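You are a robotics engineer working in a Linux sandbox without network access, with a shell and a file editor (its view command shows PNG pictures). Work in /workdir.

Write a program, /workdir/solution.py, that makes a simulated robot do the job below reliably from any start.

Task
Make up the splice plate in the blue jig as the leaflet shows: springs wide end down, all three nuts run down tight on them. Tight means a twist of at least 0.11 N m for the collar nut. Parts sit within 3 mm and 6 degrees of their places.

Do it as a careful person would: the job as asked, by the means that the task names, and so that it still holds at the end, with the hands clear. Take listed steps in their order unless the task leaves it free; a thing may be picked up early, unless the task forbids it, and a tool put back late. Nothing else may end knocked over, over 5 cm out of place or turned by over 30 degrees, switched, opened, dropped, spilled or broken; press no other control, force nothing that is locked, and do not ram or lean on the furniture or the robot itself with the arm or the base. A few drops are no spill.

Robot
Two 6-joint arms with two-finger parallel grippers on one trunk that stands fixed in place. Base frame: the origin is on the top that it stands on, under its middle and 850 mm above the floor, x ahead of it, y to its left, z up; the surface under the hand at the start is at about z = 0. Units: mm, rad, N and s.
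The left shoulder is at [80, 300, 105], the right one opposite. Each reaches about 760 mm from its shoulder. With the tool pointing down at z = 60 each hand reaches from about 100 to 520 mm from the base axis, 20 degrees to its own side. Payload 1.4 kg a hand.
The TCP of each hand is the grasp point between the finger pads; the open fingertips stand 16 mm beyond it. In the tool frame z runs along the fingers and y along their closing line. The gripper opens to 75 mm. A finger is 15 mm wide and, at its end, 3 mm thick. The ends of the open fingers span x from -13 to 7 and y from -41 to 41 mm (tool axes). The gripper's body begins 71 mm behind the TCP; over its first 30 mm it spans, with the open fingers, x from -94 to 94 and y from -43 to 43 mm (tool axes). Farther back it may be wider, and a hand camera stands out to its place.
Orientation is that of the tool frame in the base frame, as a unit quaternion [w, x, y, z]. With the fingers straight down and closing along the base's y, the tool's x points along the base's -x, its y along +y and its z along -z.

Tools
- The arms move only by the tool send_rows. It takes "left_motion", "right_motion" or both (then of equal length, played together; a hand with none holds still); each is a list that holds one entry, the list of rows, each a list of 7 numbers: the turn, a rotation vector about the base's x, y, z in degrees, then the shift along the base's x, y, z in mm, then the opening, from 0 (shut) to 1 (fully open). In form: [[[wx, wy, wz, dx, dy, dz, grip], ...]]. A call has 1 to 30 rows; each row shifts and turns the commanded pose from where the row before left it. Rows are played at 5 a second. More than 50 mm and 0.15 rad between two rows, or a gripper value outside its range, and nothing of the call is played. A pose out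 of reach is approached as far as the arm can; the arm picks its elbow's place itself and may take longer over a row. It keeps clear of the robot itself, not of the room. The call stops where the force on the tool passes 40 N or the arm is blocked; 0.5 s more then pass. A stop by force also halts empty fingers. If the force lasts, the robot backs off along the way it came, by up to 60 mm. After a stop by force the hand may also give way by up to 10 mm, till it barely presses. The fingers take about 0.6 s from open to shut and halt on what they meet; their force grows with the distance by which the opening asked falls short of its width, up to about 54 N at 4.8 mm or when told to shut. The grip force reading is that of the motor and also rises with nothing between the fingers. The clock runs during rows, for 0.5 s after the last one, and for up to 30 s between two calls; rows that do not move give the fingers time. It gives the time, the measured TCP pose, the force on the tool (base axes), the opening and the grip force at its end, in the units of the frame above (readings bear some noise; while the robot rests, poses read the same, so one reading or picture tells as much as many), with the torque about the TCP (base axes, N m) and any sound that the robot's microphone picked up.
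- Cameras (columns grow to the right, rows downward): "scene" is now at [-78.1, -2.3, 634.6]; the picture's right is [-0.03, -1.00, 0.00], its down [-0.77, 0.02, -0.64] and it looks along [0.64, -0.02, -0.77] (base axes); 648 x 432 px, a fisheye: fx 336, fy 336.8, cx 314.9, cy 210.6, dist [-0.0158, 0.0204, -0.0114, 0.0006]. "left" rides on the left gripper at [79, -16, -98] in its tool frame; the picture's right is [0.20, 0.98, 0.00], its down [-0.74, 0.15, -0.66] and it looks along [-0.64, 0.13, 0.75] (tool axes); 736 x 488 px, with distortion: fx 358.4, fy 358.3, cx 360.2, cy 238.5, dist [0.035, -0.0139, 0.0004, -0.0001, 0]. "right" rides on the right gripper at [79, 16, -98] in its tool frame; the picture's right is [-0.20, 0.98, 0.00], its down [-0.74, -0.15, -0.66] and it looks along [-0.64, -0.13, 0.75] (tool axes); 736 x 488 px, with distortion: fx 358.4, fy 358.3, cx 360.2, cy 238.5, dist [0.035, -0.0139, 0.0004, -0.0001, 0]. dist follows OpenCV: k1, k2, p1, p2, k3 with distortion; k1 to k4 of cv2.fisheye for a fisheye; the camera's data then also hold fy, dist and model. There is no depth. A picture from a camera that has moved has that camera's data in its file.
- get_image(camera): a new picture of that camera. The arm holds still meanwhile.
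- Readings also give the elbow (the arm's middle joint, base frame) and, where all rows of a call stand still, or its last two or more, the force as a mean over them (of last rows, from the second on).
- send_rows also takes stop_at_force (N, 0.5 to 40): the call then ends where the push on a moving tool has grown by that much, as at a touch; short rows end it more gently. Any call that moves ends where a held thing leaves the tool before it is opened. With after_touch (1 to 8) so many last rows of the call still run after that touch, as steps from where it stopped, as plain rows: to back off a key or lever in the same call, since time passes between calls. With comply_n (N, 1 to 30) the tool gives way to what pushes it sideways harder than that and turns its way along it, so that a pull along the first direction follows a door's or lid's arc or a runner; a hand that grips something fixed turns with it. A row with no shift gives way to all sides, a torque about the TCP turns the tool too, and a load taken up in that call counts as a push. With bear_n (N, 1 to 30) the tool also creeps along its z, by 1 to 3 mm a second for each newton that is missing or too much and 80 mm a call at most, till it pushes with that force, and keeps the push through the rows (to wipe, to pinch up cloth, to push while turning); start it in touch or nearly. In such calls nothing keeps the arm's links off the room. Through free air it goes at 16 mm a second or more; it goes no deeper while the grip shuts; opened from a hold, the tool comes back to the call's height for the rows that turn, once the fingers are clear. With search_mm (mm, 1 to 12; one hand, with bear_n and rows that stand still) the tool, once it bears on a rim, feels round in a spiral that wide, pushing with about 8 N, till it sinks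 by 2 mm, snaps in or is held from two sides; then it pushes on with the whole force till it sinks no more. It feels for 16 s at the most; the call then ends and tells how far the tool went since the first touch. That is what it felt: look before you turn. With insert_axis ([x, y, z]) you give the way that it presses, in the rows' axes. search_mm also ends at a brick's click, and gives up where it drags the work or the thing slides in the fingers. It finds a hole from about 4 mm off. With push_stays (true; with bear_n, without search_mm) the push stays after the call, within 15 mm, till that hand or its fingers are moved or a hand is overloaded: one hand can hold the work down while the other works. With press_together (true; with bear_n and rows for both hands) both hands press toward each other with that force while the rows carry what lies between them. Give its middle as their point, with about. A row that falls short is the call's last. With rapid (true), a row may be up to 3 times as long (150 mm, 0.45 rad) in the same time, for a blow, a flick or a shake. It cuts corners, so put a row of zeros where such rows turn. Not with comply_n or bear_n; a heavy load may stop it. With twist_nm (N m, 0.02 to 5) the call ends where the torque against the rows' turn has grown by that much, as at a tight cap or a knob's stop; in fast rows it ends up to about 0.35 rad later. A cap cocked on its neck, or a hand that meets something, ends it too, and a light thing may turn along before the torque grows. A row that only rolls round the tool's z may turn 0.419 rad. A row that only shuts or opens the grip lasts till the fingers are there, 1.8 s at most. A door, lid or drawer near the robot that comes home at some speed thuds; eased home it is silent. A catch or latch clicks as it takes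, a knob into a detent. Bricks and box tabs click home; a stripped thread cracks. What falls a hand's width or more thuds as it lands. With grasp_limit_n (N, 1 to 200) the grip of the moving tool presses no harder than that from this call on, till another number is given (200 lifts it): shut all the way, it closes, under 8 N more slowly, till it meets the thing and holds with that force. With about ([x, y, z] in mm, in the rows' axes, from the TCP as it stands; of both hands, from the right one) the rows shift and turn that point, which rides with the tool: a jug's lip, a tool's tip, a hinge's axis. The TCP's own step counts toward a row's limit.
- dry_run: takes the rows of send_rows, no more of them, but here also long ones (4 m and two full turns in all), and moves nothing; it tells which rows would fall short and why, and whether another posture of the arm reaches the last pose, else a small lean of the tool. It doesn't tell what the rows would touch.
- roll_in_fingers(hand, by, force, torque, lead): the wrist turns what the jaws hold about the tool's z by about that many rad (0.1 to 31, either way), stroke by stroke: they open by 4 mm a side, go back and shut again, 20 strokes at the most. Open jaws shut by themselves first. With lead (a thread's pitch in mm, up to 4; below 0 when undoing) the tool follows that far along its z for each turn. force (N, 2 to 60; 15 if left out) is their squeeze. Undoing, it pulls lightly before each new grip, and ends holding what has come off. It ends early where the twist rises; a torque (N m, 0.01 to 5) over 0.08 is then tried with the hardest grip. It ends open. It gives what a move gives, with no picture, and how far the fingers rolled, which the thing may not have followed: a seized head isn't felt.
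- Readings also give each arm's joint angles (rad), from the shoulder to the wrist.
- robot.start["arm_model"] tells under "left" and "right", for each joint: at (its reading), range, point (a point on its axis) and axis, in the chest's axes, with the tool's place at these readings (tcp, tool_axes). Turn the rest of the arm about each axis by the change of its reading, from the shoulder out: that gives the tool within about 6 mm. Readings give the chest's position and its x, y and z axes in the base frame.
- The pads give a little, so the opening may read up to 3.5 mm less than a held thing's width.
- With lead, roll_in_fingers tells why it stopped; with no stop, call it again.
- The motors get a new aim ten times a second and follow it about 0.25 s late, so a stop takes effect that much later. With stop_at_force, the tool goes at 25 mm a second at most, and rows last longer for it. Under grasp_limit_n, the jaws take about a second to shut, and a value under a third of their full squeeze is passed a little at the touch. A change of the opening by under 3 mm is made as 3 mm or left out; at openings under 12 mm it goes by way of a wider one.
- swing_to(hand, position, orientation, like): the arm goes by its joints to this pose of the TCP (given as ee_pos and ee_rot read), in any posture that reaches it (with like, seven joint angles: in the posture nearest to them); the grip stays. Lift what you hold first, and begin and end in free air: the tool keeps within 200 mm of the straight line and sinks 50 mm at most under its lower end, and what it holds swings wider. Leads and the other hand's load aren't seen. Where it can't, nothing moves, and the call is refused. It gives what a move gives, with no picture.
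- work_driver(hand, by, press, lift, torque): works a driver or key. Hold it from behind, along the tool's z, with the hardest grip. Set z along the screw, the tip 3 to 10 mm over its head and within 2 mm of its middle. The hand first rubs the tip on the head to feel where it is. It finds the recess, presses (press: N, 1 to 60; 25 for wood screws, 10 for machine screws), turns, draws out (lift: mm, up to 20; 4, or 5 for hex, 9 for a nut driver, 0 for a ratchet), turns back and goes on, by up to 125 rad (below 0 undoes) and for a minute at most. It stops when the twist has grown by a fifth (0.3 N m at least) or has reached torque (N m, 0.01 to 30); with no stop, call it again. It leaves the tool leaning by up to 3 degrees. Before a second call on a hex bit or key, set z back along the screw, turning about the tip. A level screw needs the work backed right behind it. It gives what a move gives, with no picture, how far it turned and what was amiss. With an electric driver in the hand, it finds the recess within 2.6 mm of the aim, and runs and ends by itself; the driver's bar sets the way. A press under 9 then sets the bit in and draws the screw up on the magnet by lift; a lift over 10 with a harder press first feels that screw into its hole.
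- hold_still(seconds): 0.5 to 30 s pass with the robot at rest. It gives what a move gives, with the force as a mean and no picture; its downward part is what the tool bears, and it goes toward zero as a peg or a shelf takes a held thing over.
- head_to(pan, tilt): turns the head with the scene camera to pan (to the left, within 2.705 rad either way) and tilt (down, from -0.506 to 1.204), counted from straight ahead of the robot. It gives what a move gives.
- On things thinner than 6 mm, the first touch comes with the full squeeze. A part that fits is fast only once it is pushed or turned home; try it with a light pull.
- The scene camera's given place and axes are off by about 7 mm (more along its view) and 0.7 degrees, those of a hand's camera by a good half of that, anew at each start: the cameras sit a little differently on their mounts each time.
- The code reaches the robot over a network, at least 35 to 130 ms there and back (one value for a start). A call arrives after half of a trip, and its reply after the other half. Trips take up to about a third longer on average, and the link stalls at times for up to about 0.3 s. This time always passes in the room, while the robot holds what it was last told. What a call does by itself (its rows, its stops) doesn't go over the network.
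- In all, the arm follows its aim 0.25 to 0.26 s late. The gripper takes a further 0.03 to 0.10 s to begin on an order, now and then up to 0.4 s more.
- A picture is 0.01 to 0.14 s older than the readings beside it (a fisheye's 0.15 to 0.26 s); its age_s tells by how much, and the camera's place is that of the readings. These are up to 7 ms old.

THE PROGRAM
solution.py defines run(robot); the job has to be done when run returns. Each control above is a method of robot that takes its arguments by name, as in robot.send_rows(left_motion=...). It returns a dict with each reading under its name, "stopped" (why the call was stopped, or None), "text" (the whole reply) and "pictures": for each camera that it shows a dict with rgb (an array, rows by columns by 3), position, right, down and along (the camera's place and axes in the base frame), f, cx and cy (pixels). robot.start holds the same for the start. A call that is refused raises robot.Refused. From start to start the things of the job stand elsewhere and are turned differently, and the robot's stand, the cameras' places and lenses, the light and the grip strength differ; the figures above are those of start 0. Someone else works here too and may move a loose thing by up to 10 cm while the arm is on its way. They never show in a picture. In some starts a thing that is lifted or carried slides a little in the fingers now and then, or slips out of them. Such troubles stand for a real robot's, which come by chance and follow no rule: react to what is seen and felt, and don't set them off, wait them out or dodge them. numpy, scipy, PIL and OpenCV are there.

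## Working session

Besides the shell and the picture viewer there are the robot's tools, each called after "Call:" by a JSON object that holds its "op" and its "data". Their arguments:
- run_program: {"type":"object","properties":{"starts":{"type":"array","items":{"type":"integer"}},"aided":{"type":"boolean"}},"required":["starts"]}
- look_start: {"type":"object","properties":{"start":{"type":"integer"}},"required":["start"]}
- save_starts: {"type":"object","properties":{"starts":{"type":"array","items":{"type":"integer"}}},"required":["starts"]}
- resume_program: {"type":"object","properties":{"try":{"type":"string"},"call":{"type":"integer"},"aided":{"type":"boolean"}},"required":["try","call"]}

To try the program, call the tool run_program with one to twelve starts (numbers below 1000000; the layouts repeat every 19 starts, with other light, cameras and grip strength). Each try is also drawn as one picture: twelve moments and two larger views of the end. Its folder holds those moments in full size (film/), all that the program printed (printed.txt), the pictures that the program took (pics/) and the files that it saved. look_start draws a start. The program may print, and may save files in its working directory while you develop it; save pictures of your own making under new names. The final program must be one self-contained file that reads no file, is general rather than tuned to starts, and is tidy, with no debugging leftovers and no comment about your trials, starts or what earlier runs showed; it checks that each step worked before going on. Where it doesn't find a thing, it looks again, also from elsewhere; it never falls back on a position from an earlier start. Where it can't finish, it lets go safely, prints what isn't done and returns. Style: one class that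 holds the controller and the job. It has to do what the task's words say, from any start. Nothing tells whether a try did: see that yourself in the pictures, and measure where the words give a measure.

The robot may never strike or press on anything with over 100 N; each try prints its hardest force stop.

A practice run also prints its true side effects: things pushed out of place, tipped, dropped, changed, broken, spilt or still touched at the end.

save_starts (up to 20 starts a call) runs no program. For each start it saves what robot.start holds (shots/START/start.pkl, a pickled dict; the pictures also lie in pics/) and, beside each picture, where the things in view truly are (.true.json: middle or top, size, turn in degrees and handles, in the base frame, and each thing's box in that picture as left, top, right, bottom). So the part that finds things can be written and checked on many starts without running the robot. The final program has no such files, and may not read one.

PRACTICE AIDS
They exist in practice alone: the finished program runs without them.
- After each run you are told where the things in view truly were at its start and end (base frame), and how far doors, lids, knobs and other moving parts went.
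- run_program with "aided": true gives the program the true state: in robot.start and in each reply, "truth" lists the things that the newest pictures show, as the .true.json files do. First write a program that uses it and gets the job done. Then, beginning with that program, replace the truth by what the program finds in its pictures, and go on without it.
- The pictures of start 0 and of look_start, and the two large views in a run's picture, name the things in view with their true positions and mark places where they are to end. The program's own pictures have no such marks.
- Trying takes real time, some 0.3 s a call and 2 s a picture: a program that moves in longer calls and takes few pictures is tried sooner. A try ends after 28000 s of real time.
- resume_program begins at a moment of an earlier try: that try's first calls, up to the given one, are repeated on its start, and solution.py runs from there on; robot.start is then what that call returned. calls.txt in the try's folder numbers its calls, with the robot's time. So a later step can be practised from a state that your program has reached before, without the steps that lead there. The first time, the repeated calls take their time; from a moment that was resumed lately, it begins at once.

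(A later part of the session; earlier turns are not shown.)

Call:
{"op": "run_program", "data": {"starts": [90,94,95,96,97,100,103,106,108,109,111,113], "aided": true}}

```text
start 90: the program ran to its end; ended at 1504 s after 974 calls; force stops 0; side effects: none; picture: runs/017_start90/film.png
truly, at the start (base frame, mm): splice plate middle [230.0, 493.0, 27.0], turned -90.0 degrees; bare bolt middle [449.0, 489.0, 38.0], turned -40.0 degrees; dished washer middle [230.0, -55.0, 23.0], turned -90.0 degrees; cone spring middle [300.0, -55.0, 23.0], turned -90.0 degrees; bare bolt middle [146.0, 482.0, 38.0], turned 18.0 degrees; dished washer middle [230.0, -120.0, 23.0], turned -90.0 degrees; cone spring middle [300.0, -120.0, 23.0], turned -90.0 degrees; bare bolt middle [158.0, 318.0, 38.0], turned -27.0 degrees; dished washer middle [230.0, -185.0, 23.0], turned -90.0 degrees; cone spring middle [300.0, -185.0, 23.0], turned -90.0 degrees; collar nut middle [200.0, 26.0, 19.0], turned 115.0 degrees; collar nut middle [370.0, -120.0, 19.0], turned -90.0 degrees; collar nut middle [449.0, -224.0, 19.0], turned -19.0 degrees; leaflet middle [423.0, 200.0, 145.0], turned -90.0 degrees; green kit board middle [325.0, 200.0, 12.0], turned -90.0 degrees; bolt jig middle [230.0, 200.0, 24.0], turned -90.0 degrees
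truly, at the end (base frame, mm): splice plate middle [229.0, 198.0, 40.0], turned 90.0 degrees; bare bolt middle [230.0, 299.0, 52.0], turned -92.0 degrees; dished washer middle [230.0, 299.0, 44.0], turned -120.0 degrees; cone spring middle [230.0, 299.0, 57.0], turned -87.0 degrees; bare bolt middle [230.0, 199.0, 52.0], turned -92.0 degrees; dished washer middle [228.0, 200.0, 44.0], turned -133.0 degrees; cone spring middle [229.0, 199.0, 57.0], turned -174.0 degrees; bare bolt middle [229.0, 99.0, 52.0], turned -92.0 degrees; dished washer middle [227.0, 100.0, 44.0], turned -76.0 degrees; cone spring middle [228.0, 99.0, 57.0], turned 32.0 degrees; collar nut middle [230.0, 299.0, 74.0], turned 156.0 degrees; collar nut middle [230.0, 199.0, 74.0], turned 39.0 degrees; collar nut middle [229.0, 99.0, 74.0], turned -23.0 degrees; ring spanner middle [196.0, -453.0, 4.0], turned -78.0 degrees; marker pen middle [280.0, -440.0, 9.0], turned -65.0 degrees; bolt jig middle [230.0, 199.0, 24.0], turned -90.0 degrees
truly, parts that move: flange nut turns from 0 (shut) to 1438 (open) degrees: 0 at the start, 0 to 0 on the way, 0 at the end; flange nut turns from 0 (shut) to 3703 (open) degrees: 0 at the start, 0 to 0 on the way, 0 at the end; flange nut turns from 0 (shut) to 2051 (open) degrees: 0 at the start, 0 to 0 on the way, 0 at the end; sprung washer slides from 0 (shut) to 18 (open) mm: 11 at the start, -0 to 11 on the way, -0 at the end
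The splice plate is made up and its three nuts are tight.

start 94: the program ran to its end; ended at 1432 s after 969 calls; force stops 0; side effects: none; picture: runs/017_start94/film.png
truly, at the start (base frame, mm): splice plate middle [280.0, 493.0, 27.0], turned -90.0 degrees; dished washer middle [280.0, -55.0, 23.0], turned -90.0 degrees; cone spring middle [363.0, -52.0, 23.0], turned -149.0 degrees; dished washer middle [280.0, -120.0, 23.0], turned -90.0 degrees; cone spring middle [353.0, -111.0, 23.0], turned 28.0 degrees; bare bolt middle [346.0, 159.0, 38.0], turned 46.0 degrees; dished washer middle [280.0, -185.0, 23.0], turned -90.0 degrees; cone spring middle [354.0, -238.0, 17.0], turned 97.0 degrees; collar nut middle [314.0, 27.0, 19.0], turned 127.0 degrees; collar nut middle [407.0, -131.0, 19.0], turned -73.0 degrees; collar nut middle [499.0, -260.0, 7.0], turned 86.0 degrees; bolt jig middle [280.0, 200.0, 24.0], turned -90.0 degrees; green kit board middle [375.0, 200.0, 12.0], turned -90.0 degrees; leaflet middle [473.0, 200.0, 145.0], turned -90.0 degrees; marker pen middle [330.0, -440.0, 9.0], turned -65.0 degrees; short bracket middle [470.0, -480.0, 6.0], turned -20.0 degrees
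truly, at the end (base frame, mm): splice plate middle [280.0, 201.0, 40.0], turned 90.0 degrees; bare bolt middle [280.0, 299.0, 52.0], turned -92.0 degrees; dished washer middle [279.0, 300.0, 44.0], turned -120.0 degrees; cone spring middle [279.0, 300.0, 57.0], turned -63.0 degrees; bare bolt middle [280.0, 199.0, 52.0], turned -92.0 degrees; dished washer middle [279.0, 200.0, 44.0], turned 43.0 degrees; cone spring middle [279.0, 199.0, 57.0], turned 159.0 degrees; bare bolt middle [280.0, 99.0, 52.0], turned 88.0 degrees; dished washer middle [281.0, 100.0, 44.0], turned -90.0 degrees; cone spring middle [280.0, 99.0, 57.0], turned -151.0 degrees; collar nut middle [280.0, 299.0, 74.0], turned 154.0 degrees; collar nut middle [280.0, 199.0, 74.0], turned 100.0 degrees; collar nut middle [280.0, 99.0, 74.0], turned 158.0 degrees; ring spanner middle [246.0, -453.0, 4.0], turned -78.0 degrees; marker pen middle [330.0, -440.0, 9.0], turned -65.0 degrees; bolt jig middle [280.0, 200.0, 24.0], turned -90.0 degrees
truly, parts that move: flange nut turns from 0 (shut) to 1438 (open) degrees: 0 at the start, 0 to 0 on the way, 0 at the end; sprung washer slides from 0 (shut) to 18 (open) mm: 11 at the start, 11 to 11 on the way, 11 at the end; flange nut turns from 0 (shut) to 3703 (open) degrees: 0 at the start, 0 to 0 on the way, 0 at the end; flange nut turns from 0 (shut) to 2051 (open) degrees: 0 at the start, 0 to 0 on the way, 0 at the end
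The splice plate is made up and its three nuts are tight.

start 95: the program ran to its end; ended at 1441 s after 939 calls; force stops 0; side effects: none; picture: runs/017_start95/film.png
truly, at the start (base frame, mm): splice plate middle [280.0, 393.0, 27.0], turned -90.0 degrees; bare bolt middle [224.0, 330.0, 38.0], turned 135.0 degrees; dished washer middle [280.0, -155.0, 23.0], turned -90.0 degrees; cone spring middle [344.0, -168.0, 23.0], turned -151.0 degrees; dished washer middle [280.0, -220.0, 23.0], turned -90.0 degrees; cone spring middle [369.0, -224.0, 23.0], turned 128.0 degrees; bare bolt middle [210.0, 212.0, 38.0], turned 118.0 degrees; dished washer middle [280.0, -285.0, 23.0], turned -90.0 degrees; cone spring middle [350.0, -285.0, 23.0], turned -90.0 degrees; collar nut middle [315.0, -95.0, 19.0], turned 154.0 degrees; collar nut middle [420.0, -220.0, 19.0], turned -90.0 degrees; collar nut middle [232.0, -313.0, 19.0], turned 175.0 degrees; bolt jig middle [280.0, 100.0, 24.0], turned -90.0 degrees; green kit board middle [375.0, 100.0, 12.0], turned -90.0 degrees; leaflet middle [473.0, 100.0, 145.0], turned -90.0 degrees; short bracket middle [470.0, -580.0, 6.0], turned -20.0 degrees
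truly, at the end (base frame, mm): splice plate middle [280.0, 99.0, 40.0], turned 90.0 degrees; bare bolt middle [280.0, 99.0, 52.0], turned 88.0 degrees; dished washer middle [281.0, 200.0, 44.0], turned 60.0 degrees; cone spring middle [280.0, 201.0, 57.0], turned -103.0 degrees; bare bolt middle [280.0, 199.0, 52.0], turned 88.0 degrees; dished washer middle [280.0, 100.0, 44.0], turned -150.0 degrees; cone spring middle [280.0, 101.0, 57.0], turned -159.0 degrees; bare bolt middle [280.0, -1.0, 52.0], turned 88.0 degrees; dished washer middle [281.0, -2.0, 44.0], turned -82.0 degrees; cone spring middle [282.0, 0.0, 57.0], turned -61.0 degrees; collar nut middle [280.0, 199.0, 74.0], turned -22.0 degrees; collar nut middle [280.0, 99.0, 74.0], turned -22.0 degrees; collar nut middle [280.0, -1.0, 74.0], turned -143.0 degrees; ring spanner middle [246.0, -553.0, 4.0], turned -78.0 degrees; marker pen middle [330.0, -540.0, 9.0], turned -65.0 degrees; short bracket middle [470.0, -580.0, 6.0], turned -20.0 degrees
truly, parts that move: flange nut turns from 0 (shut) to 3703 (open) degrees: -0 at the start, -0 to -0 on the way, -0 at the end; flange nut turns from 0 (shut) to 3703 (open) degrees: -0 at the start, -0 to -0 on the way, -0 at the end; sprung washer slides from 0 (shut) to 18 (open) mm: -0 at the start, -0 to -0 on the way, -0 at the end; flange nut turns from 0 (shut) to 3703 (open) degrees: 0 at the start, 0 to 0 on the way, 0 at the end
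The splice plate is made up and its three nuts are tight.

start 96: the program ran to its end; ended at 1700 s after 1100 calls; force stops 0; side effects: none; picture: runs/017_start96/film.png
truly, at the start (base frame, mm): splice plate middle [280.0, 393.0, 27.0], turned -90.0 degrees; bare bolt middle [468.0, 552.0, 6.0], turned -67.0 degrees; dished washer middle [280.0, -155.0, 23.0], turned -90.0 degrees; cone spring middle [181.0, -119.0, 23.0], turned -15.0 degrees; bare bolt middle [457.0, 360.0, 38.0], turned 21.0 degrees; dished washer middle [280.0, -220.0, 23.0], turned -90.0 degrees; cone spring middle [471.0, -175.0, 23.0], turned -115.0 degrees; bare bolt middle [351.0, 60.0, 38.0], turned -85.0 degrees; dished washer middle [280.0, -285.0, 23.0], turned -90.0 degrees; cone spring middle [395.0, -339.0, 17.0], turned 67.0 degrees; collar nut middle [303.0, -100.0, 19.0], turned 51.0 degrees; collar nut middle [490.0, -252.0, 19.0], turned 103.0 degrees; collar nut middle [473.0, -341.0, 7.0], turned 61.0 degrees; bolt jig middle [280.0, 100.0, 24.0], turned -90.0 degrees; green kit board middle [375.0, 100.0, 12.0], turned -90.0 degrees; leaflet middle [473.0, 100.0, 145.0], turned -90.0 degrees
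truly, at the end (base frame, mm): splice plate middle [280.0, 100.0, 40.0], turned 90.0 degrees; dished washer middle [278.0, 201.0, 44.0], turned 60.0 degrees; bare bolt middle [280.0, 100.0, 52.0], turned 88.0 degrees; dished washer middle [279.0, 101.0, 44.0], turned -135.0 degrees; cone spring middle [280.0, 101.0, 57.0], turned 48.0 degrees; bare bolt middle [280.0, 0.0, 52.0], turned -92.0 degrees; dished washer middle [279.0, 0.0, 44.0], turned -60.0 degrees; cone spring middle [281.0, 0.0, 57.0], turned 12.0 degrees; collar nut middle [280.0, 199.0, 74.0], turned 106.0 degrees; collar nut middle [280.0, 100.0, 74.0], turned 95.0 degrees; collar nut middle [280.0, 0.0, 74.0], turned 156.0 degrees; ring spanner middle [246.0, -553.0, 4.0], turned -78.0 degrees; marker pen middle [330.0, -540.0, 9.0], turned -65.0 degrees; short bracket middle [470.0, -580.0, 6.0], turned -20.0 degrees; bolt jig middle [280.0, 100.0, 24.0], turned -90.0 degrees; flange nut middle [338.0, -765.0, 126.0], turned to 0.0 degrees (shut 0.0, open 1438.0)
truly, parts that move: sprung washer slides from 0 (shut) to 18 (open) mm: -0 at the start, -0 to 8 on the way, -0 at the end; flange nut turns from 0 (shut) to 3703 (open) degrees: 0 at the start, 0 to 0 on the way, -0 at the end; flange nut turns from 0 (shut) to 3703 (open) degrees: 0 at the start, 0 to 0 on the way, 0 at the end; flange nut turns from 0 (shut) to 3703 (open) degrees: -0 at the start, -0 to -0 on the way, -0 at the end; flange nut turns from 0 (shut) to 1438 (open) degrees: 0 at the start, 0 to 0 on the way, 0 at the end
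The splice plate is made up and its three nuts are tight.

start 97: the program ran to its end; ended at 1716 s after 1063 calls; force stops 7, the hardest at 54 N; side effects: none; picture: runs/017_start97/film.png
truly, at the start (base frame, mm): splice plate middle [280.0, 293.0, 27.0], turned -90.0 degrees; bare bolt middle [469.0, 313.0, 38.0], turned 123.0 degrees; dished washer middle [280.0, -255.0, 23.0], turned -90.0 degrees; cone spring middle [190.0, -5.0, 23.0], turned -144.0 degrees; bare bolt middle [505.0, 266.0, 38.0], turned -145.0 degrees; dished washer middle [280.0, -320.0, 23.0], turned -90.0 degrees; cone spring middle [350.0, -320.0, 23.0], turned -90.0 degrees; bare bolt middle [222.0, 162.0, 38.0], turned 77.0 degrees; dished washer middle [280.0, -385.0, 23.0], turned -90.0 degrees; cone spring middle [388.0, -435.0, 18.0], turned 71.0 degrees; collar nut middle [212.0, -121.0, 19.0], turned 11.0 degrees; collar nut middle [420.0, -320.0, 19.0], turned -90.0 degrees; slotted rail middle [645.0, 392.0, 50.0], turned -89.0 degrees; slotted rail middle [650.0, -191.0, 50.0], turned -90.0 degrees; sprung washer middle [649.0, 152.0, 111.0], slid to 8.0 (shut 0.0, open 18.0); hammer bolt middle [649.0, 152.0, 115.0], turned -89.0 degrees
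truly, at the end (base frame, mm): splice plate middle [161.0, 27.0, 21.0], turned 54.0 degrees; dished washer middle [220.0, 110.0, 33.0], turned 158.0 degrees; cone spring middle [223.0, 110.0, 46.0], turned -106.0 degrees; dished washer middle [158.0, 27.0, 25.0], turned -85.0 degrees; cone spring middle [157.0, 24.0, 38.0], turned -86.0 degrees; bare bolt middle [282.0, -65.0, 40.0], turned -125.0 degrees; dished washer middle [348.0, 5.0, 14.0], turned -145.0 degrees; cone spring middle [138.0, 64.0, 13.0], turned -117.0 degrees; collar nut middle [278.0, 99.0, 39.0], turned -105.0 degrees; collar nut middle [214.0, -88.0, 19.0], turned 97.0 degrees; sprung washer middle [291.0, 568.0, 15.0], slid to -0.0 (shut 0.0, open 18.0); hammer bolt middle [294.0, 576.0, 23.0], turned 161.0 degrees; ring spanner middle [246.0, -653.0, 4.0], turned -78.0 degrees; marker pen middle [330.0, -640.0, 9.0], turned -65.0 degrees; short bracket middle [470.0, -680.0, 6.0], turned -20.0 degrees; bolt jig middle [280.0, 0.0, 24.0], turned -90.0 degrees
truly, parts that move: sprung washer slides from 0 (shut) to 18 (open) mm: 8 at the start, -0 to 8 on the way, -0 at the end; flange nut turns from 0 (shut) to 3703 (open) degrees: -0 at the start, -0 to -0 on the way, -0 at the end; flange nut turns from 0 (shut) to 3703 (open) degrees: -0 at the start, -0 to -0 on the way, -0 at the end; flange nut turns from 0 (shut) to 3703 (open) degrees: -0 at the start, -0 to -0 on the way, -0 at the end; flange nut turns from 0 (shut) to 3703 (open) degrees: 0 at the start, 0 to 0 on the way, 0 at the end; flange nut turns from 0 (shut) to 3703 (open) degrees: 0 at the start, 0 to 0 on the way, 0 at the end; flange nut turns from 0 (shut) to 2051 (open) degrees: 0 at the start, 0 to 0 on the way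, 0 at the end
Stopped, as the nut is no longer where it was seen.
Not fitted: 3 x nut

start 100: the program ran to its end; ended at 1793 s after 1126 calls; force stops 0; side effects: none; picture: runs/017_start100/film.png
truly, at the start (base frame, mm): splice plate middle [280.0, 793.0, 27.0], turned -90.0 degrees; bare bolt middle [441.0, 827.0, 38.0], turned -27.0 degrees; dished washer middle [280.0, 245.0, 23.0], turned -90.0 degrees; cone spring middle [344.0, 233.0, 23.0], turned -175.0 degrees; bare bolt middle [224.0, 701.0, 38.0], turned 150.0 degrees; dished washer middle [280.0, 180.0, 23.0], turned -90.0 degrees; cone spring middle [350.0, 180.0, 23.0], turned -90.0 degrees; bare bolt middle [223.0, 837.0, 38.0], turned -112.0 degrees; dished washer middle [280.0, 115.0, 23.0], turned -90.0 degrees; cone spring middle [360.0, 86.0, 23.0], turned -31.0 degrees; collar nut middle [235.0, 296.0, 19.0], turned -148.0 degrees; collar nut middle [420.0, 180.0, 19.0], turned -90.0 degrees; collar nut middle [216.0, 62.0, 7.0], turned 142.0 degrees; sprung washer middle [438.0, -365.0, 111.0], slid to 11.0 (shut 0.0, open 18.0); flange nut middle [338.0, -365.0, 126.0], turned to 0.0 degrees (shut 0.0, open 1438.0); sprung washer middle [338.0, -365.0, 111.0], slid to 11.0 (shut 0.0, open 18.0)
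truly, at the end (base frame, mm): splice plate middle [280.0, 501.0, 40.0], turned -90.0 degrees; bare bolt middle [280.0, 499.0, 52.0], turned -92.0 degrees; dished washer middle [282.0, 599.0, 44.0], turned -16.0 degrees; cone spring middle [281.0, 599.0, 57.0], turned -60.0 degrees; bare bolt middle [280.0, 399.0, 52.0], turned 88.0 degrees; dished washer middle [280.0, 499.0, 44.0], turned -30.0 degrees; cone spring middle [280.0, 499.0, 57.0], turned -26.0 degrees; bare bolt middle [280.0, 599.0, 52.0], turned 88.0 degrees; dished washer middle [280.0, 399.0, 44.0], turned -91.0 degrees; cone spring middle [279.0, 400.0, 57.0], turned 47.0 degrees; collar nut middle [280.0, 499.0, 74.0], turned -38.0 degrees; collar nut middle [280.0, 599.0, 74.0], turned -142.0 degrees; collar nut middle [280.0, 399.0, 74.0], turned -148.0 degrees; flange nut middle [338.0, -365.0, 126.0], turned to 0.0 degrees (shut 0.0, open 1438.0); sprung washer middle [338.0, -365.0, 111.0], slid to 11.0 (shut 0.0, open 18.0); hammer bolt middle [338.0, -365.0, 112.0], turned -90.0 degrees
truly, parts that move: sprung washer slides from 0 (shut) to 18 (open) mm: 11 at the start, 11 to 11 on the way, 11 at the end; flange nut turns from 0 (shut) to 1438 (open) degrees: 0 at the start, 0 to 0 on the way, 0 at the end; flange nut turns from 0 (shut) to 1438 (open) degrees: 0 at the start, 0 to 0 on the way, 0 at the end; flange nut turns from 0 (shut) to 1438 (open) degrees: 0 at the start, 0 to 0 on the way, 0 at the end
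The splice plate is made up and its three nuts are tight.

start 103: the program ran to its end; ended at 1839 s after 1055 calls; force stops 0; side effects: none; picture: runs/017_start103/film.png
truly, at the start (base frame, mm): splice plate middle [230.0, 393.0, 27.0], turned -90.0 degrees; bare bolt middle [425.0, 500.0, 38.0], turned -14.0 degrees; dished washer middle [230.0, -155.0, 23.0], turned -90.0 degrees; cone spring middle [300.0, -155.0, 23.0], turned -90.0 degrees; bare bolt middle [386.0, 386.0, 38.0], turned 116.0 degrees; dished washer middle [230.0, -220.0, 23.0], turned -90.0 degrees; cone spring middle [401.0, -218.0, 23.0], turned 52.0 degrees; bare bolt middle [393.0, 446.0, 38.0], turned -69.0 degrees; dished washer middle [230.0, -285.0, 23.0], turned -90.0 degrees; cone spring middle [429.0, -290.0, 23.0], turned 160.0 degrees; collar nut middle [347.0, -169.0, 19.0], turned 158.0 degrees; collar nut middle [348.0, -233.0, 19.0], turned -52.0 degrees; collar nut middle [368.0, -335.0, 13.0], turned 174.0 degrees; leaflet middle [423.0, 100.0, 145.0], turned -90.0 degrees; green kit board middle [325.0, 100.0, 12.0], turned -90.0 degrees; bolt jig middle [230.0, 100.0, 24.0], turned -90.0 degrees
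truly, at the end (base frame, mm): splice plate middle [229.0, 99.0, 40.0], turned 90.0 degrees; bare bolt middle [230.0, 199.0, 52.0], turned -92.0 degrees; dished washer middle [230.0, 201.0, 44.0], turned 61.0 degrees; cone spring middle [229.0, 200.0, 57.0], turned -59.0 degrees; dished washer middle [230.0, 99.0, 44.0], turned -105.0 degrees; cone spring middle [231.0, 100.0, 57.0], turned 25.0 degrees; bare bolt middle [230.0, 99.0, 52.0], turned -91.0 degrees; dished washer middle [231.0, -1.0, 44.0], turned -1.0 degrees; cone spring middle [230.0, 0.0, 57.0], turned 170.0 degrees; collar nut middle [230.0, 199.0, 74.0], turned -24.0 degrees; collar nut middle [230.0, 99.0, 74.0], turned 92.0 degrees; collar nut middle [230.0, 0.0, 74.0], turned -23.0 degrees; ring spanner middle [196.0, -553.0, 4.0], turned -78.0 degrees; marker pen middle [280.0, -540.0, 9.0], turned -65.0 degrees; flange nut middle [264.0, 641.0, 40.0], turned to 0.0 degrees (shut 0.0, open 3703.0); hammer bolt middle [264.0, 641.0, 26.0], turned -33.0 degrees
truly, parts that move: flange nut turns from 0 (shut) to 3703 (open) degrees: -0 at the start, -0 to -0 on the way, 0 at the end; sprung washer slides from 0 (shut) to 18 (open) mm: -0 at the start, -0 to 8 on the way, -0 at the end; flange nut turns from 0 (shut) to 3703 (open) degrees: -0 at the start, -0 to -0 on the way, -0 at the end; flange nut turns from 0 (shut) to 3703 (open) degrees: 0 at the start, 0 to 0 on the way, 0 at the end; flange nut turns from 0 (shut) to 3703 (open) degrees: -0 at the start, -0 to -0 on the way, -0 at the end; flange nut turns from 0 (shut) to 3703 (open) degrees: 0 at the start, 0 to 0 on the way, 0 at the end; flange nut turns from 0 (shut) to 2051 (open) degrees: 0 at the start, 0 to 0 on the way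, 0 at the end
The splice plate is made up and its three nuts are tight.

start 106: the program ran to its end; ended at 2143 s after 1548 calls; force stops 0; side effects: none; picture: runs/017_start106/film.png
truly, at the start (base frame, mm): splice plate middle [280.0, 443.0, 27.0], turned -90.0 degrees; bare bolt middle [211.0, 371.0, 38.0], turned -57.0 degrees; dished washer middle [280.0, -105.0, 23.0], turned -90.0 degrees; cone spring middle [350.0, -105.0, 23.0], turned -90.0 degrees; dished washer middle [280.0, -170.0, 23.0], turned -90.0 degrees; cone spring middle [350.0, -170.0, 23.0], turned -90.0 degrees; bare bolt middle [444.0, 628.0, 6.0], turned -3.0 degrees; dished washer middle [280.0, -235.0, 23.0], turned -90.0 degrees; cone spring middle [353.0, -254.0, 23.0], turned -25.0 degrees; collar nut middle [348.0, -51.0, 19.0], turned -71.0 degrees; collar nut middle [430.0, -169.0, 19.0], turned -113.0 degrees; collar nut middle [403.0, -310.0, 7.0], turned -155.0 degrees; bolt jig middle [280.0, 150.0, 24.0], turned -90.0 degrees; green kit board middle [375.0, 150.0, 12.0], turned -90.0 degrees; leaflet middle [473.0, 150.0, 145.0], turned -90.0 degrees; marker pen middle [330.0, -490.0, 9.0], turned -65.0 degrees
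truly, at the end (base frame, mm): splice plate middle [280.0, 150.0, 40.0], turned 90.0 degrees; bare bolt middle [280.0, 49.0, 52.0], turned -91.0 degrees; dished washer middle [279.0, 249.0, 44.0], turned 60.0 degrees; cone spring middle [279.0, 250.0, 57.0], turned -12.0 degrees; bare bolt middle [280.0, 149.0, 52.0], turned -92.0 degrees; dished washer middle [279.0, 148.0, 44.0], turned -45.0 degrees; cone spring middle [280.0, 149.0, 57.0], turned -45.0 degrees; bare bolt middle [280.0, 249.0, 52.0], turned -92.0 degrees; dished washer middle [281.0, 51.0, 44.0], turned -45.0 degrees; cone spring middle [280.0, 50.0, 57.0], turned 79.0 degrees; collar nut middle [280.0, 249.0, 74.0], turned 156.0 degrees; collar nut middle [280.0, 149.0, 74.0], turned -22.0 degrees; collar nut middle [280.0, 49.0, 74.0], turned 34.0 degrees; ring spanner middle [246.0, -503.0, 4.0], turned -78.0 degrees; marker pen middle [330.0, -490.0, 9.0], turned -65.0 degrees; short bracket middle [470.0, -530.0, 6.0], turned -20.0 degrees
truly, parts that move: flange nut turns from 0 (shut) to 1438 (open) degrees: 0 at the start, 0 to 0 on the way, 0 at the end; flange nut turns from 0 (shut) to 3703 (open) degrees: 0 at the start, 0 to 0 on the way, -0 at the end; sprung washer slides from 0 (shut) to 18 (open) mm: -0 at the start, -0 to 8 on the way, -0 at the end
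The splice plate is made up and its three nuts are tight.

start 108: the program ran to its end; ended at 1705 s after 1118 calls; force stops 0; side effects: none; picture: runs/017_start108/film.png
truly, at the start (base frame, mm): splice plate middle [230.0, 293.0, 27.0], turned -90.0 degrees; bare bolt middle [392.0, 466.0, 6.0], turned 5.0 degrees; dished washer middle [230.0, -255.0, 23.0], turned -90.0 degrees; cone spring middle [300.0, -255.0, 23.0], turned -90.0 degrees; dished washer middle [230.0, -320.0, 23.0], turned -90.0 degrees; cone spring middle [300.0, -320.0, 23.0], turned -90.0 degrees; bare bolt middle [442.0, 279.0, 38.0], turned -12.0 degrees; dished washer middle [230.0, -385.0, 23.0], turned -90.0 degrees; cone spring middle [300.0, -385.0, 23.0], turned -90.0 degrees; collar nut middle [347.0, -243.0, 19.0], turned -172.0 degrees; collar nut middle [407.0, -320.0, 19.0], turned -113.0 degrees; collar nut middle [384.0, -411.0, 19.0], turned -147.0 degrees; sprung washer middle [597.0, 252.0, 111.0], slid to 8.0 (shut 0.0, open 18.0); hammer bolt middle [597.0, 252.0, 115.0], turned -89.0 degrees; slotted rail middle [595.0, 392.0, 50.0], turned -89.0 degrees; slotted rail middle [600.0, -191.0, 50.0], turned -90.0 degrees
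truly, at the end (base frame, mm): splice plate middle [230.0, 1.0, 40.0], turned 90.0 degrees; dished washer middle [232.0, 101.0, 44.0], turned 60.0 degrees; cone spring middle [229.0, 100.0, 57.0], turned -54.0 degrees; bare bolt middle [230.0, 0.0, 52.0], turned 88.0 degrees; dished washer middle [230.0, -2.0, 44.0], turned -15.0 degrees; cone spring middle [230.0, -1.0, 57.0], turned -21.0 degrees; bare bolt middle [230.0, -100.0, 52.0], turned -92.0 degrees; dished washer middle [231.0, -100.0, 44.0], turned -15.0 degrees; cone spring middle [229.0, -101.0, 57.0], turned -52.0 degrees; collar nut middle [230.0, 100.0, 74.0], turned 87.0 degrees; collar nut middle [230.0, 0.0, 74.0], turned 66.0 degrees; collar nut middle [230.0, -100.0, 74.0], turned 36.0 degrees; marker pen middle [280.0, -640.0, 9.0], turned -65.0 degrees; ring spanner middle [196.0, -653.0, 4.0], turned -78.0 degrees; short bracket middle [420.0, -680.0, 6.0], turned -20.0 degrees; slotted rail middle [595.0, 392.0, 50.0], turned -89.0 degrees
truly, parts that move: sprung washer slides from 0 (shut) to 18 (open) mm: 8 at the start, -0 to 8 on the way, -0 at the end; flange nut turns from 0 (shut) to 3703 (open) degrees: 0 at the start, 0 to 0 on the way, 0 at the end; flange nut turns from 0 (shut) to 3703 (open) degrees: 0 at the start, 0 to 0 on the way, 0 at the end; flange nut turns from 0 (shut) to 3703 (open) degrees: 0 at the start, 0 to 0 on the way, 0 at the end; flange nut turns from 0 (shut) to 3703 (open) degrees: -0 at the start, -0 to -0 on the way, -0 at the end
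The splice plate is made up and its three nuts are tight.

start 109: the program ran to its end; ended at 1658 s after 1151 calls; force stops 0; side effects: none; picture: runs/017_start109/film.png
truly, at the start (base frame, mm): splice plate middle [230.0, 493.0, 27.0], turned -90.0 degrees; bare bolt middle [449.0, 489.0, 38.0], turned -40.0 degrees; dished washer middle [230.0, -55.0, 23.0], turned -90.0 degrees; cone spring middle [300.0, -55.0, 23.0], turned -90.0 degrees; bare bolt middle [146.0, 482.0, 38.0], turned 18.0 degrees; dished washer middle [230.0, -120.0, 23.0], turned -90.0 degrees; cone spring middle [300.0, -120.0, 23.0], turned -90.0 degrees; bare bolt middle [158.0, 318.0, 38.0], turned -27.0 degrees; dished washer middle [230.0, -185.0, 23.0], turned -90.0 degrees; cone spring middle [300.0, -185.0, 23.0], turned -90.0 degrees; collar nut middle [200.0, 26.0, 19.0], turned 115.0 degrees; collar nut middle [370.0, -120.0, 19.0], turned -90.0 degrees; collar nut middle [449.0, -224.0, 19.0], turned -19.0 degrees; leaflet middle [423.0, 200.0, 145.0], turned -90.0 degrees; green kit board middle [325.0, 200.0, 12.0], turned -90.0 degrees; bolt jig middle [230.0, 200.0, 24.0], turned -90.0 degrees
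truly, at the end (base frame, mm): splice plate middle [230.0, 199.0, 40.0], turned 90.0 degrees; dished washer middle [230.0, 300.0, 44.0], turned -30.0 degrees; cone spring middle [231.0, 299.0, 57.0], turned -12.0 degrees; bare bolt middle [230.0, 199.0, 52.0], turned -92.0 degrees; dished washer middle [229.0, 199.0, 44.0], turned -150.0 degrees; cone spring middle [230.0, 200.0, 57.0], turned -164.0 degrees; bare bolt middle [230.0, 99.0, 52.0], turned -92.0 degrees; dished washer middle [230.0, 100.0, 44.0], turned -120.0 degrees; cone spring middle [229.0, 101.0, 57.0], turned -73.0 degrees; collar nut middle [230.0, 299.0, 74.0], turned -144.0 degrees; collar nut middle [230.0, 199.0, 74.0], turned -88.0 degrees; collar nut middle [230.0, 99.0, 74.0], turned -24.0 degrees; ring spanner middle [196.0, -453.0, 4.0], turned -78.0 degrees; marker pen middle [280.0, -440.0, 9.0], turned -65.0 degrees; bolt jig middle [230.0, 199.0, 24.0], turned -90.0 degrees; short bracket middle [420.0, -480.0, 6.0], turned -20.0 degrees
truly, parts that move: flange nut turns from 0 (shut) to 1438 (open) degrees: 0 at the start, 0 to 0 on the way, 0 at the end; flange nut turns from 0 (shut) to 3703 (open) degrees: 0 at the start, 0 to 0 on the way, 0 at the end; flange nut turns from 0 (shut) to 2051 (open) degrees: 0 at the start, 0 to 0 on the way, 0 at the end; sprung washer slides from 0 (shut) to 18 (open) mm: 8 at the start, -0 to 8 on the way, -0 at the end
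The splice plate is made up and its three nuts are tight.

start 111: the program ran to its end; ended at 1763 s after 1082 calls; force stops 0; side effects: none; picture: runs/017_start111/film.png
truly, at the start (base frame, mm): splice plate middle [280.0, 443.0, 27.0], turned -90.0 degrees; bare bolt middle [445.0, 401.0, 38.0], turned -2.0 degrees; dished washer middle [280.0, -105.0, 23.0], turned -90.0 degrees; cone spring middle [373.0, -99.0, 23.0], turned 87.0 degrees; bare bolt middle [222.0, 448.0, 38.0], turned -94.0 degrees; dished washer middle [280.0, -170.0, 23.0], turned -90.0 degrees; cone spring middle [350.0, -170.0, 23.0], turned -90.0 degrees; bare bolt middle [450.0, 499.0, 38.0], turned -50.0 degrees; dished washer middle [280.0, -235.0, 23.0], turned -90.0 degrees; cone spring middle [380.0, -289.0, 17.0], turned 177.0 degrees; collar nut middle [347.0, 114.0, 19.0], turned 155.0 degrees; collar nut middle [340.0, -222.0, 19.0], turned -20.0 degrees; collar nut middle [493.0, -284.0, 13.0], turned -150.0 degrees; bolt jig middle [280.0, 150.0, 24.0], turned -90.0 degrees; green kit board middle [375.0, 150.0, 12.0], turned -90.0 degrees; leaflet middle [473.0, 150.0, 145.0], turned -90.0 degrees
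truly, at the end (base frame, mm): splice plate middle [280.0, 149.0, 40.0], turned 90.0 degrees; bare bolt middle [280.0, 49.0, 52.0], turned -92.0 degrees; dished washer middle [279.0, 250.0, 44.0], turned 51.0 degrees; dished washer middle [281.0, 150.0, 44.0], turned -60.0 degrees; cone spring middle [281.0, 149.0, 57.0], turned 44.0 degrees; bare bolt middle [280.0, 149.0, 52.0], turned -92.0 degrees; dished washer middle [281.0, 51.0, 44.0], turned -44.0 degrees; cone spring middle [280.0, 50.0, 57.0], turned -69.0 degrees; collar nut middle [280.0, 249.0, 74.0], turned -143.0 degrees; collar nut middle [280.0, 149.0, 74.0], turned 97.0 degrees; collar nut middle [280.0, 49.0, 74.0], turned 34.0 degrees; ring spanner middle [246.0, -503.0, 4.0], turned -78.0 degrees; marker pen middle [330.0, -490.0, 9.0], turned -65.0 degrees; bolt jig middle [280.0, 150.0, 24.0], turned -90.0 degrees; short bracket middle [470.0, -530.0, 6.0], turned -20.0 degrees; rail offcut middle [338.0, -715.0, 50.0], turned -180.0 degrees
truly, parts that move: sprung washer slides from 0 (shut) to 18 (open) mm: -0 at the start, -0 to 8 on the way, -0 at the end; flange nut turns from 0 (shut) to 3703 (open) degrees: 0 at the start, 0 to 0 on the way, 0 at the end; flange nut turns from 0 (shut) to 2051 (open) degrees: 0 at the start, 0 to 0 on the way, 0 at the end
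The splice plate is made up and its three nuts are tight.

start 113: the program ran to its end; ended at 1645 s after 1075 calls; force stops 0; side effects: none; picture: runs/017_start113/film.png
truly, at the start (base frame, mm): splice plate middle [280.0, 493.0, 27.0], turned -90.0 degrees; bare bolt middle [424.0, 435.0, 38.0], turned 177.0 degrees; dished washer middle [280.0, -55.0, 23.0], turned -90.0 degrees; cone spring middle [363.0, -52.0, 23.0], turned -149.0 degrees; dished washer middle [280.0, -120.0, 23.0], turned -90.0 degrees; cone spring middle [353.0, -111.0, 23.0], turned 28.0 degrees; bare bolt middle [346.0, 159.0, 38.0], turned 46.0 degrees; dished washer middle [280.0, -185.0, 23.0], turned -90.0 degrees; cone spring middle [354.0, -238.0, 17.0], turned 97.0 degrees; collar nut middle [314.0, 27.0, 19.0], turned 127.0 degrees; collar nut middle [407.0, -131.0, 19.0], turned -73.0 degrees; collar nut middle [499.0, -260.0, 7.0], turned 86.0 degrees; bolt jig middle [280.0, 200.0, 24.0], turned -90.0 degrees; green kit board middle [375.0, 200.0, 12.0], turned -90.0 degrees; leaflet middle [473.0, 200.0, 145.0], turned -90.0 degrees; marker pen middle [330.0, -440.0, 9.0], turned -65.0 degrees
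truly, at the end (base frame, mm): splice plate middle [280.0, 199.0, 40.0], turned 90.0 degrees; bare bolt middle [280.0, 299.0, 52.0], turned -92.0 degrees; dished washer middle [280.0, 298.0, 44.0], turned -105.0 degrees; cone spring middle [280.0, 299.0, 57.0], turned -80.0 degrees; bare bolt middle [280.0, 199.0, 52.0], turned -92.0 degrees; dished washer middle [280.0, 199.0, 44.0], turned 37.0 degrees; cone spring middle [281.0, 199.0, 57.0], turned 159.0 degrees; bare bolt middle [280.0, 99.0, 52.0], turned 89.0 degrees; dished washer middle [279.0, 100.0, 44.0], turned -135.0 degrees; cone spring middle [279.0, 100.0, 57.0], turned -156.0 degrees; collar nut middle [280.0, 299.0, 74.0], turned -144.0 degrees; collar nut middle [280.0, 199.0, 74.0], turned 33.0 degrees; collar nut middle [280.0, 99.0, 74.0], turned -146.0 degrees; ring spanner middle [246.0, -453.0, 4.0], turned -78.0 degrees; marker pen middle [330.0, -440.0, 9.0], turned -65.0 degrees; bolt jig middle [280.0, 200.0, 24.0], turned -90.0 degrees
truly, parts that move: flange nut turns from 0 (shut) to 1438 (open) degrees: 0 at the start, 0 to 0 on the way, 0 at the end; flange nut turns from 0 (shut) to 3703 (open) degrees: 0 at the start, 0 to 0 on the way, 0 at the end
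The splice plate is made up and its three nuts are tight.
```

```bash
cd /workdir; grep -c . runs/017_start97/dev.txt; grep -n "TROUBLE\|STOP\|FITTED\|FORCED\|SOUND\|UNFIT" runs/017_start97/dev.txt | cut -c1-220 | head -50
```

```text
468
37: 171 t431 FITTED bolt 100.0 [('bolt', [0, 100, 52], 0, 90)]
64: 246 t512 FITTED bolt 0.0 [('bolt', [0, 0, 52], 0, -90)]
82: 284 t553 FITTED bolt -100.0 [('bolt', [0, -101, 52], 0, 90)]
102: 340 t621 FITTED plate 0.0 [('plate', [0, 0, 40], 0, 90), ('bolt', [0, 0, 52], 0, -90)]
122: 385 t676 FITTED washer 100.0 [('bolt', [0, 100, 52], 0, 90), ('washer', [1, 99, 44], 0, -165)]
142: 429 t733 FITTED washer 0.0 [('plate', [0, 0, 40], 0, 90), ('bolt', [0, 0, 52], 0, -90), ('washer', [1, -1, 44], 0, -30)]
162: 475 t785 FITTED washer -100.0 [('bolt', [0, -100, 52], 0, 90), ('washer', [0, -100, 44], 0, -23)]
190: 541 t885 FITTED spring 100.0 [('bolt', [0, 100, 52], 0, 90), ('washer', [1, 99, 44], 0, -165), ('spring', [-2, 100, 57], 0, -75)]
214: 592 t956 FITTED spring 0.0 [('plate', [0, 0, 40], 0, 90), ('bolt', [0, 0, 52], 0, -90), ('washer', [1, -1, 44], 0, -30), ('spring', [0, 0, 57], 0, -17)]
256: 692 t1083 FITTED spring -100.0 [('bolt', [0, -100, 52], 0, 90), ('washer', [0, -100, 44], 0, -23), ('spring', [-1, -101, 57], 0, -35)]
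270: 716 t1125  FORCED [ 0.6 97.6]
276: 733 t1145 TROUBLE RuntimeError('the nut has slid off the tip of its bolt') ['attempt', 'bring', 'run_down']
279:   STOP 739 send_rows stopped in row 4 (left hand): the force on the tool passed its limit at 54 N (the readings are from after the stop); the commanded pose is now the measured one
280: 739 t1156 TROUBLE in recover RuntimeError('the left arm was stopped: stopped in row 4 (left hand): the force on the tool passed its limit at 54 N (the readings are from after the stop); the commanded pose is now the
283:   STOP 744 send_rows stopped in row 4 (left hand): the force on the tool passed its limit at 45 N (the readings are from after the stop); the commanded pose is now the measured one
284: 744 t1161 TROUBLE in recover RuntimeError('the left arm was stopped: stopped in row 4 (left hand): the force on the tool passed its limit at 45 N (the readings are from after the stop); the commanded pose is now the
288:   STOP 755 send_rows stopped in row 1 (left hand): the force on the tool passed its limit at 42 N (the readings are from after the stop); the commanded pose is now the measured one
289: 755 t1172 TROUBLE in recover RuntimeError('the left arm was stopped: stopped in row 1 (left hand): the force on the tool passed its limit at 42 N (the readings are from after the stop); the commanded pose is now the
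293:   STOP 766 send_rows stopped in row 1 (left hand): the force on the tool passed its limit at 44 N (the readings are from after the stop); the commanded pose is now the measured one
294: 766 t1182 TROUBLE in recover RuntimeError('the left arm was stopped: stopped in row 1 (left hand): the force on the tool passed its limit at 44 N (the readings are from after the stop); the commanded pose is now the
298:   STOP 777 send_rows stopped in row 1 (left hand): the force on the tool passed its limit at 44 N (the readings are from after the stop); the commanded pose is now the measured one
299: 777 t1193 TROUBLE in recover RuntimeError('the left arm was stopped: stopped in row 1 (left hand): the force on the tool passed its limit at 44 N (the readings are from after the stop); the commanded pose is now the
303:   STOP 789 send_rows stopped in row 1 (left hand): the force on the tool passed its limit at 44 N (the readings are from after the stop); the commanded pose is now the measured one
304: 789 t1204 TROUBLE in recover RuntimeError('the left arm was stopped: stopped in row 1 (left hand): the force on the tool passed its limit at 44 N (the readings are from after the stop); the commanded pose is now the
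308:   STOP 800 send_rows stopped in row 1 (left hand): the force on the tool passed its limit at 40 N (the readings are from after the stop); the commanded pose is now the measured one
309: 800 t1215 TROUBLE in recover RuntimeError('the left arm was stopped: stopped in row 1 (left hand): the force on the tool passed its limit at 40 N (the readings are from after the stop); the commanded pose is now the
333: 854 t1302 TROUBLE RuntimeError('the nut is no longer where it was seen') ['attempt', 'bring', 'approach', 'locate', 'locate']
350: 877 t1351 TROUBLE RuntimeError('the fingers closed badly on the nut') ['attempt', 'bring', 'take', 'take', 'close_on']
374: 928 t1438 TROUBLE RuntimeError('the fingers closed badly on the nut') ['attempt', 'bring', 'take', 'take', 'close_on']
387: 947 t1472 TROUBLE RuntimeError('the fingers closed badly on the nut') ['attempt', 'bring', 'take', 'take', 'close_on']
406: 990 t1531 TROUBLE RuntimeError('the nut is no longer on its bolt') ['attempt', 'bring', 'run_down', 'regrip', 'check_nut', 'check_nut']
428:1012 t1576 TROUBLE RuntimeError('the nut is no longer where it was seen') ['attempt', 'bring', 'take', 'take', 'locate', 'locate']
436:1023 t1605 TROUBLE RuntimeError('the nut is no longer where it was seen') ['attempt', 'bring', 'approach', 'locate', 'locate']
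450:1039 t1651 TROUBLE RuntimeError('the nut is no longer where it was seen') ['attempt', 'bring', 'approach', 'locate', 'locate']
460:1050 t1679 TROUBLE RuntimeError('the nut is no longer where it was seen') ['attempt', 'bring', 'approach', 'locate', 'locate']
467:1061 t1707 TROUBLE RuntimeError('the nut is no longer where it was seen') ['attempt', 'bring', 'approach', 'locate', 'locate']
```

```bash
cd /workdir; for s in 90 94 95 96 100 103 106 108 109 111 113; do echo == $s; grep "TROUBLE\|UNFIT\|PINCH" runs/017_start$s/dev.txt | cut -c1-170; done; cd dev; python nutstat.py 017
```

```text
== 90
 430 t611 TROUBLE RuntimeError('the spring is no longer where it was seen') ['attempt', 'bring', 'approach', 'locate', 'locate']
 501 t722 TROUBLE RuntimeError('the spring is no longer where it was seen') ['attempt', 'bring', 'approach', 'locate', 'locate']
== 94
 500 t657 TROUBLE RuntimeError('the spring is no longer where it was seen') ['attempt', 'bring', 'approach', 'locate', 'locate']
== 95
 397 t545  PINCH spring [ 2.9 99.3 57. ] lean 0.2 yaw -44 | true [  2. 100.  57.] tilt 0 yaw -103.0
== 96
 488 t744 UNFIT plate 0.0
 574 t848  PINCH spring [ -1.5 100.7  57. ] lean 0.1 yaw 135 | true [ -2. 101.  57.] tilt 0 yaw 59.0
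 732 t1059  PINCH spring [  1.5 -98.9  57. ] lean 0.3 yaw 90 | true [  2. -99.  57.] tilt 0 yaw 11.0
== 100
 578 t855 TROUBLE RuntimeError('the spring is no longer where it was seen') ['attempt', 'bring', 'approach', 'locate', 'locate']
 667 t992 TROUBLE RuntimeError('the nut has slid off the tip of its bolt') ['attempt', 'bring', 'run_down']
 810 t1254 TROUBLE RuntimeError('the nut slipped out of the fingers') ['attempt', 'bring', 'lay_down', 'travel', 'route', 'sweep', 'play']
 851 t1319 TROUBLE RuntimeError('the nut has slid off the tip of its bolt') ['attempt', 'bring', 'run_down']
1009 t1585 TROUBLE RuntimeError('the nut has slid off the tip of its bolt') ['attempt', 'bring', 'run_down']
== 103
 578 t1026  PINCH spring [  1.  -98.7  57. ] lean 0.0 yaw -136 | true [  1. -99.  57.] tilt 0 yaw 169.0
 916 t1601 TROUBLE RuntimeError('the nut has slid off the tip of its bolt') ['attempt', 'bring', 'run_down']
 951 t1654 TROUBLE RuntimeError('the fingers closed badly on the nut') ['attempt', 'bring', 'take', 'take', 'close_on']
== 106
 967 t1203 TROUBLE RuntimeError('the spring is no longer where it was seen') ['attempt', 'bring', 'approach', 'locate', 'locate']
1034 t1301  PINCH spring [ 2.2  1.  57. ] lean 0.1 yaw 1 | true [ 2.  0. 57.] tilt 0 yaw -49.0
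1429 t1949 TROUBLE RuntimeError('the nut is no longer where it was seen') ['attempt', 'bring', 'lay_down', 'locate', 'locate']
== 108
 559 t778  PINCH spring [  1.7 100.1  57. ] lean 0.0 yaw -1 | true [  2. 100.  57.] tilt 0 yaw -59.0
 632 t873  PINCH spring [ 1.  -1.8 57. ] lean 0.2 yaw -136 | true [ 1. -2. 57.] tilt 0 yaw -22.0
 995 t1493 TROUBLE RuntimeError('the nut has slid off the tip of its bolt') ['attempt', 'bring', 'run_down']
== 109
 201 t315 TROUBLE RuntimeError('there is no free way for the left arm') ['attempt', 'bring', 'enter', 'travel', 'route']
 230 t345 TROUBLE RuntimeError('there is no free way for the left arm') ['attempt', 'bring', 'enter', 'travel', 'route']
 260 t382 TROUBLE RuntimeError('there is no free way for the left arm') ['attempt', 'bring', 'enter', 'travel', 'route']
 289 t413 TROUBLE RuntimeError('there is no free way for the left arm') ['attempt', 'bring', 'enter', 'travel', 'route']
 317 t441 TROUBLE RuntimeError('there is no free way for the left arm') ['attempt', 'bring', 'enter', 'travel', 'route']
 346 t477 TROUBLE RuntimeError('there is no free way for the left arm') ['attempt', 'bring', 'enter', 'travel', 'route']
 375 t510 TROUBLE RuntimeError('there is no free way for the left arm') ['attempt', 'bring', 'enter', 'travel', 'route']
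 595 t766 TROUBLE RuntimeError('the spring is no longer where it was seen') ['attempt', 'bring', 'approach', 'locate', 'locate']
 604 t784 UNFIT plate 0.0
== 111
 186 t424 TROUBLE RuntimeError('the bolt is no longer where it was seen') ['attempt', 'bring', 'lay_down', 'locate', 'locate']
 253 t531 TROUBLE RuntimeError('the bolt cannot be gripped where it lies') ['attempt', 'bring', 'approach']
 257 t550 TROUBLE RuntimeError('the bolt is no longer where it was seen') ['attempt', 'bring', 'approach', 'locate', 'locate']
== 113
017_start100 667 l [1. 3.] 84.0 3 [-5.  0.] 84.0 2 103.0
017_start100 851 l [ 4. -3.] 84.0 8 [-8.  7.] 84.0 2 74.0
017_start100 1009 l [-2. -3.] 84.0 4 [-9.  5.] 84.0 2 74.0
017_start103 786 l [-2.  2.] 84.0 0 [0. 0.] 83.0 0 83.0
017_start108 777 l [-3.  1.] 84.0 3 [0. 0.] 83.0 0 83.0
017_start108 883 r [5. 1.] 85.0 1 [-2.  0.] 84.0 1 84.0
017_start108 995 r [ 2. -5.] 84.0 4 [-11.   3.] 84.0 1 74.0
017_start95 598 l [-2. -1.] 84.0 0 [1. 1.] 84.0 1 84.0
017_start95 732 l [0. 0.] 84.0 0 [2. 0.] 83.0 3 83.0
017_start95 866 l [0. 0.] 84.0 0 [2. 0.] 83.0 4 83.0
42 [24  9  1  1  3  4]
```

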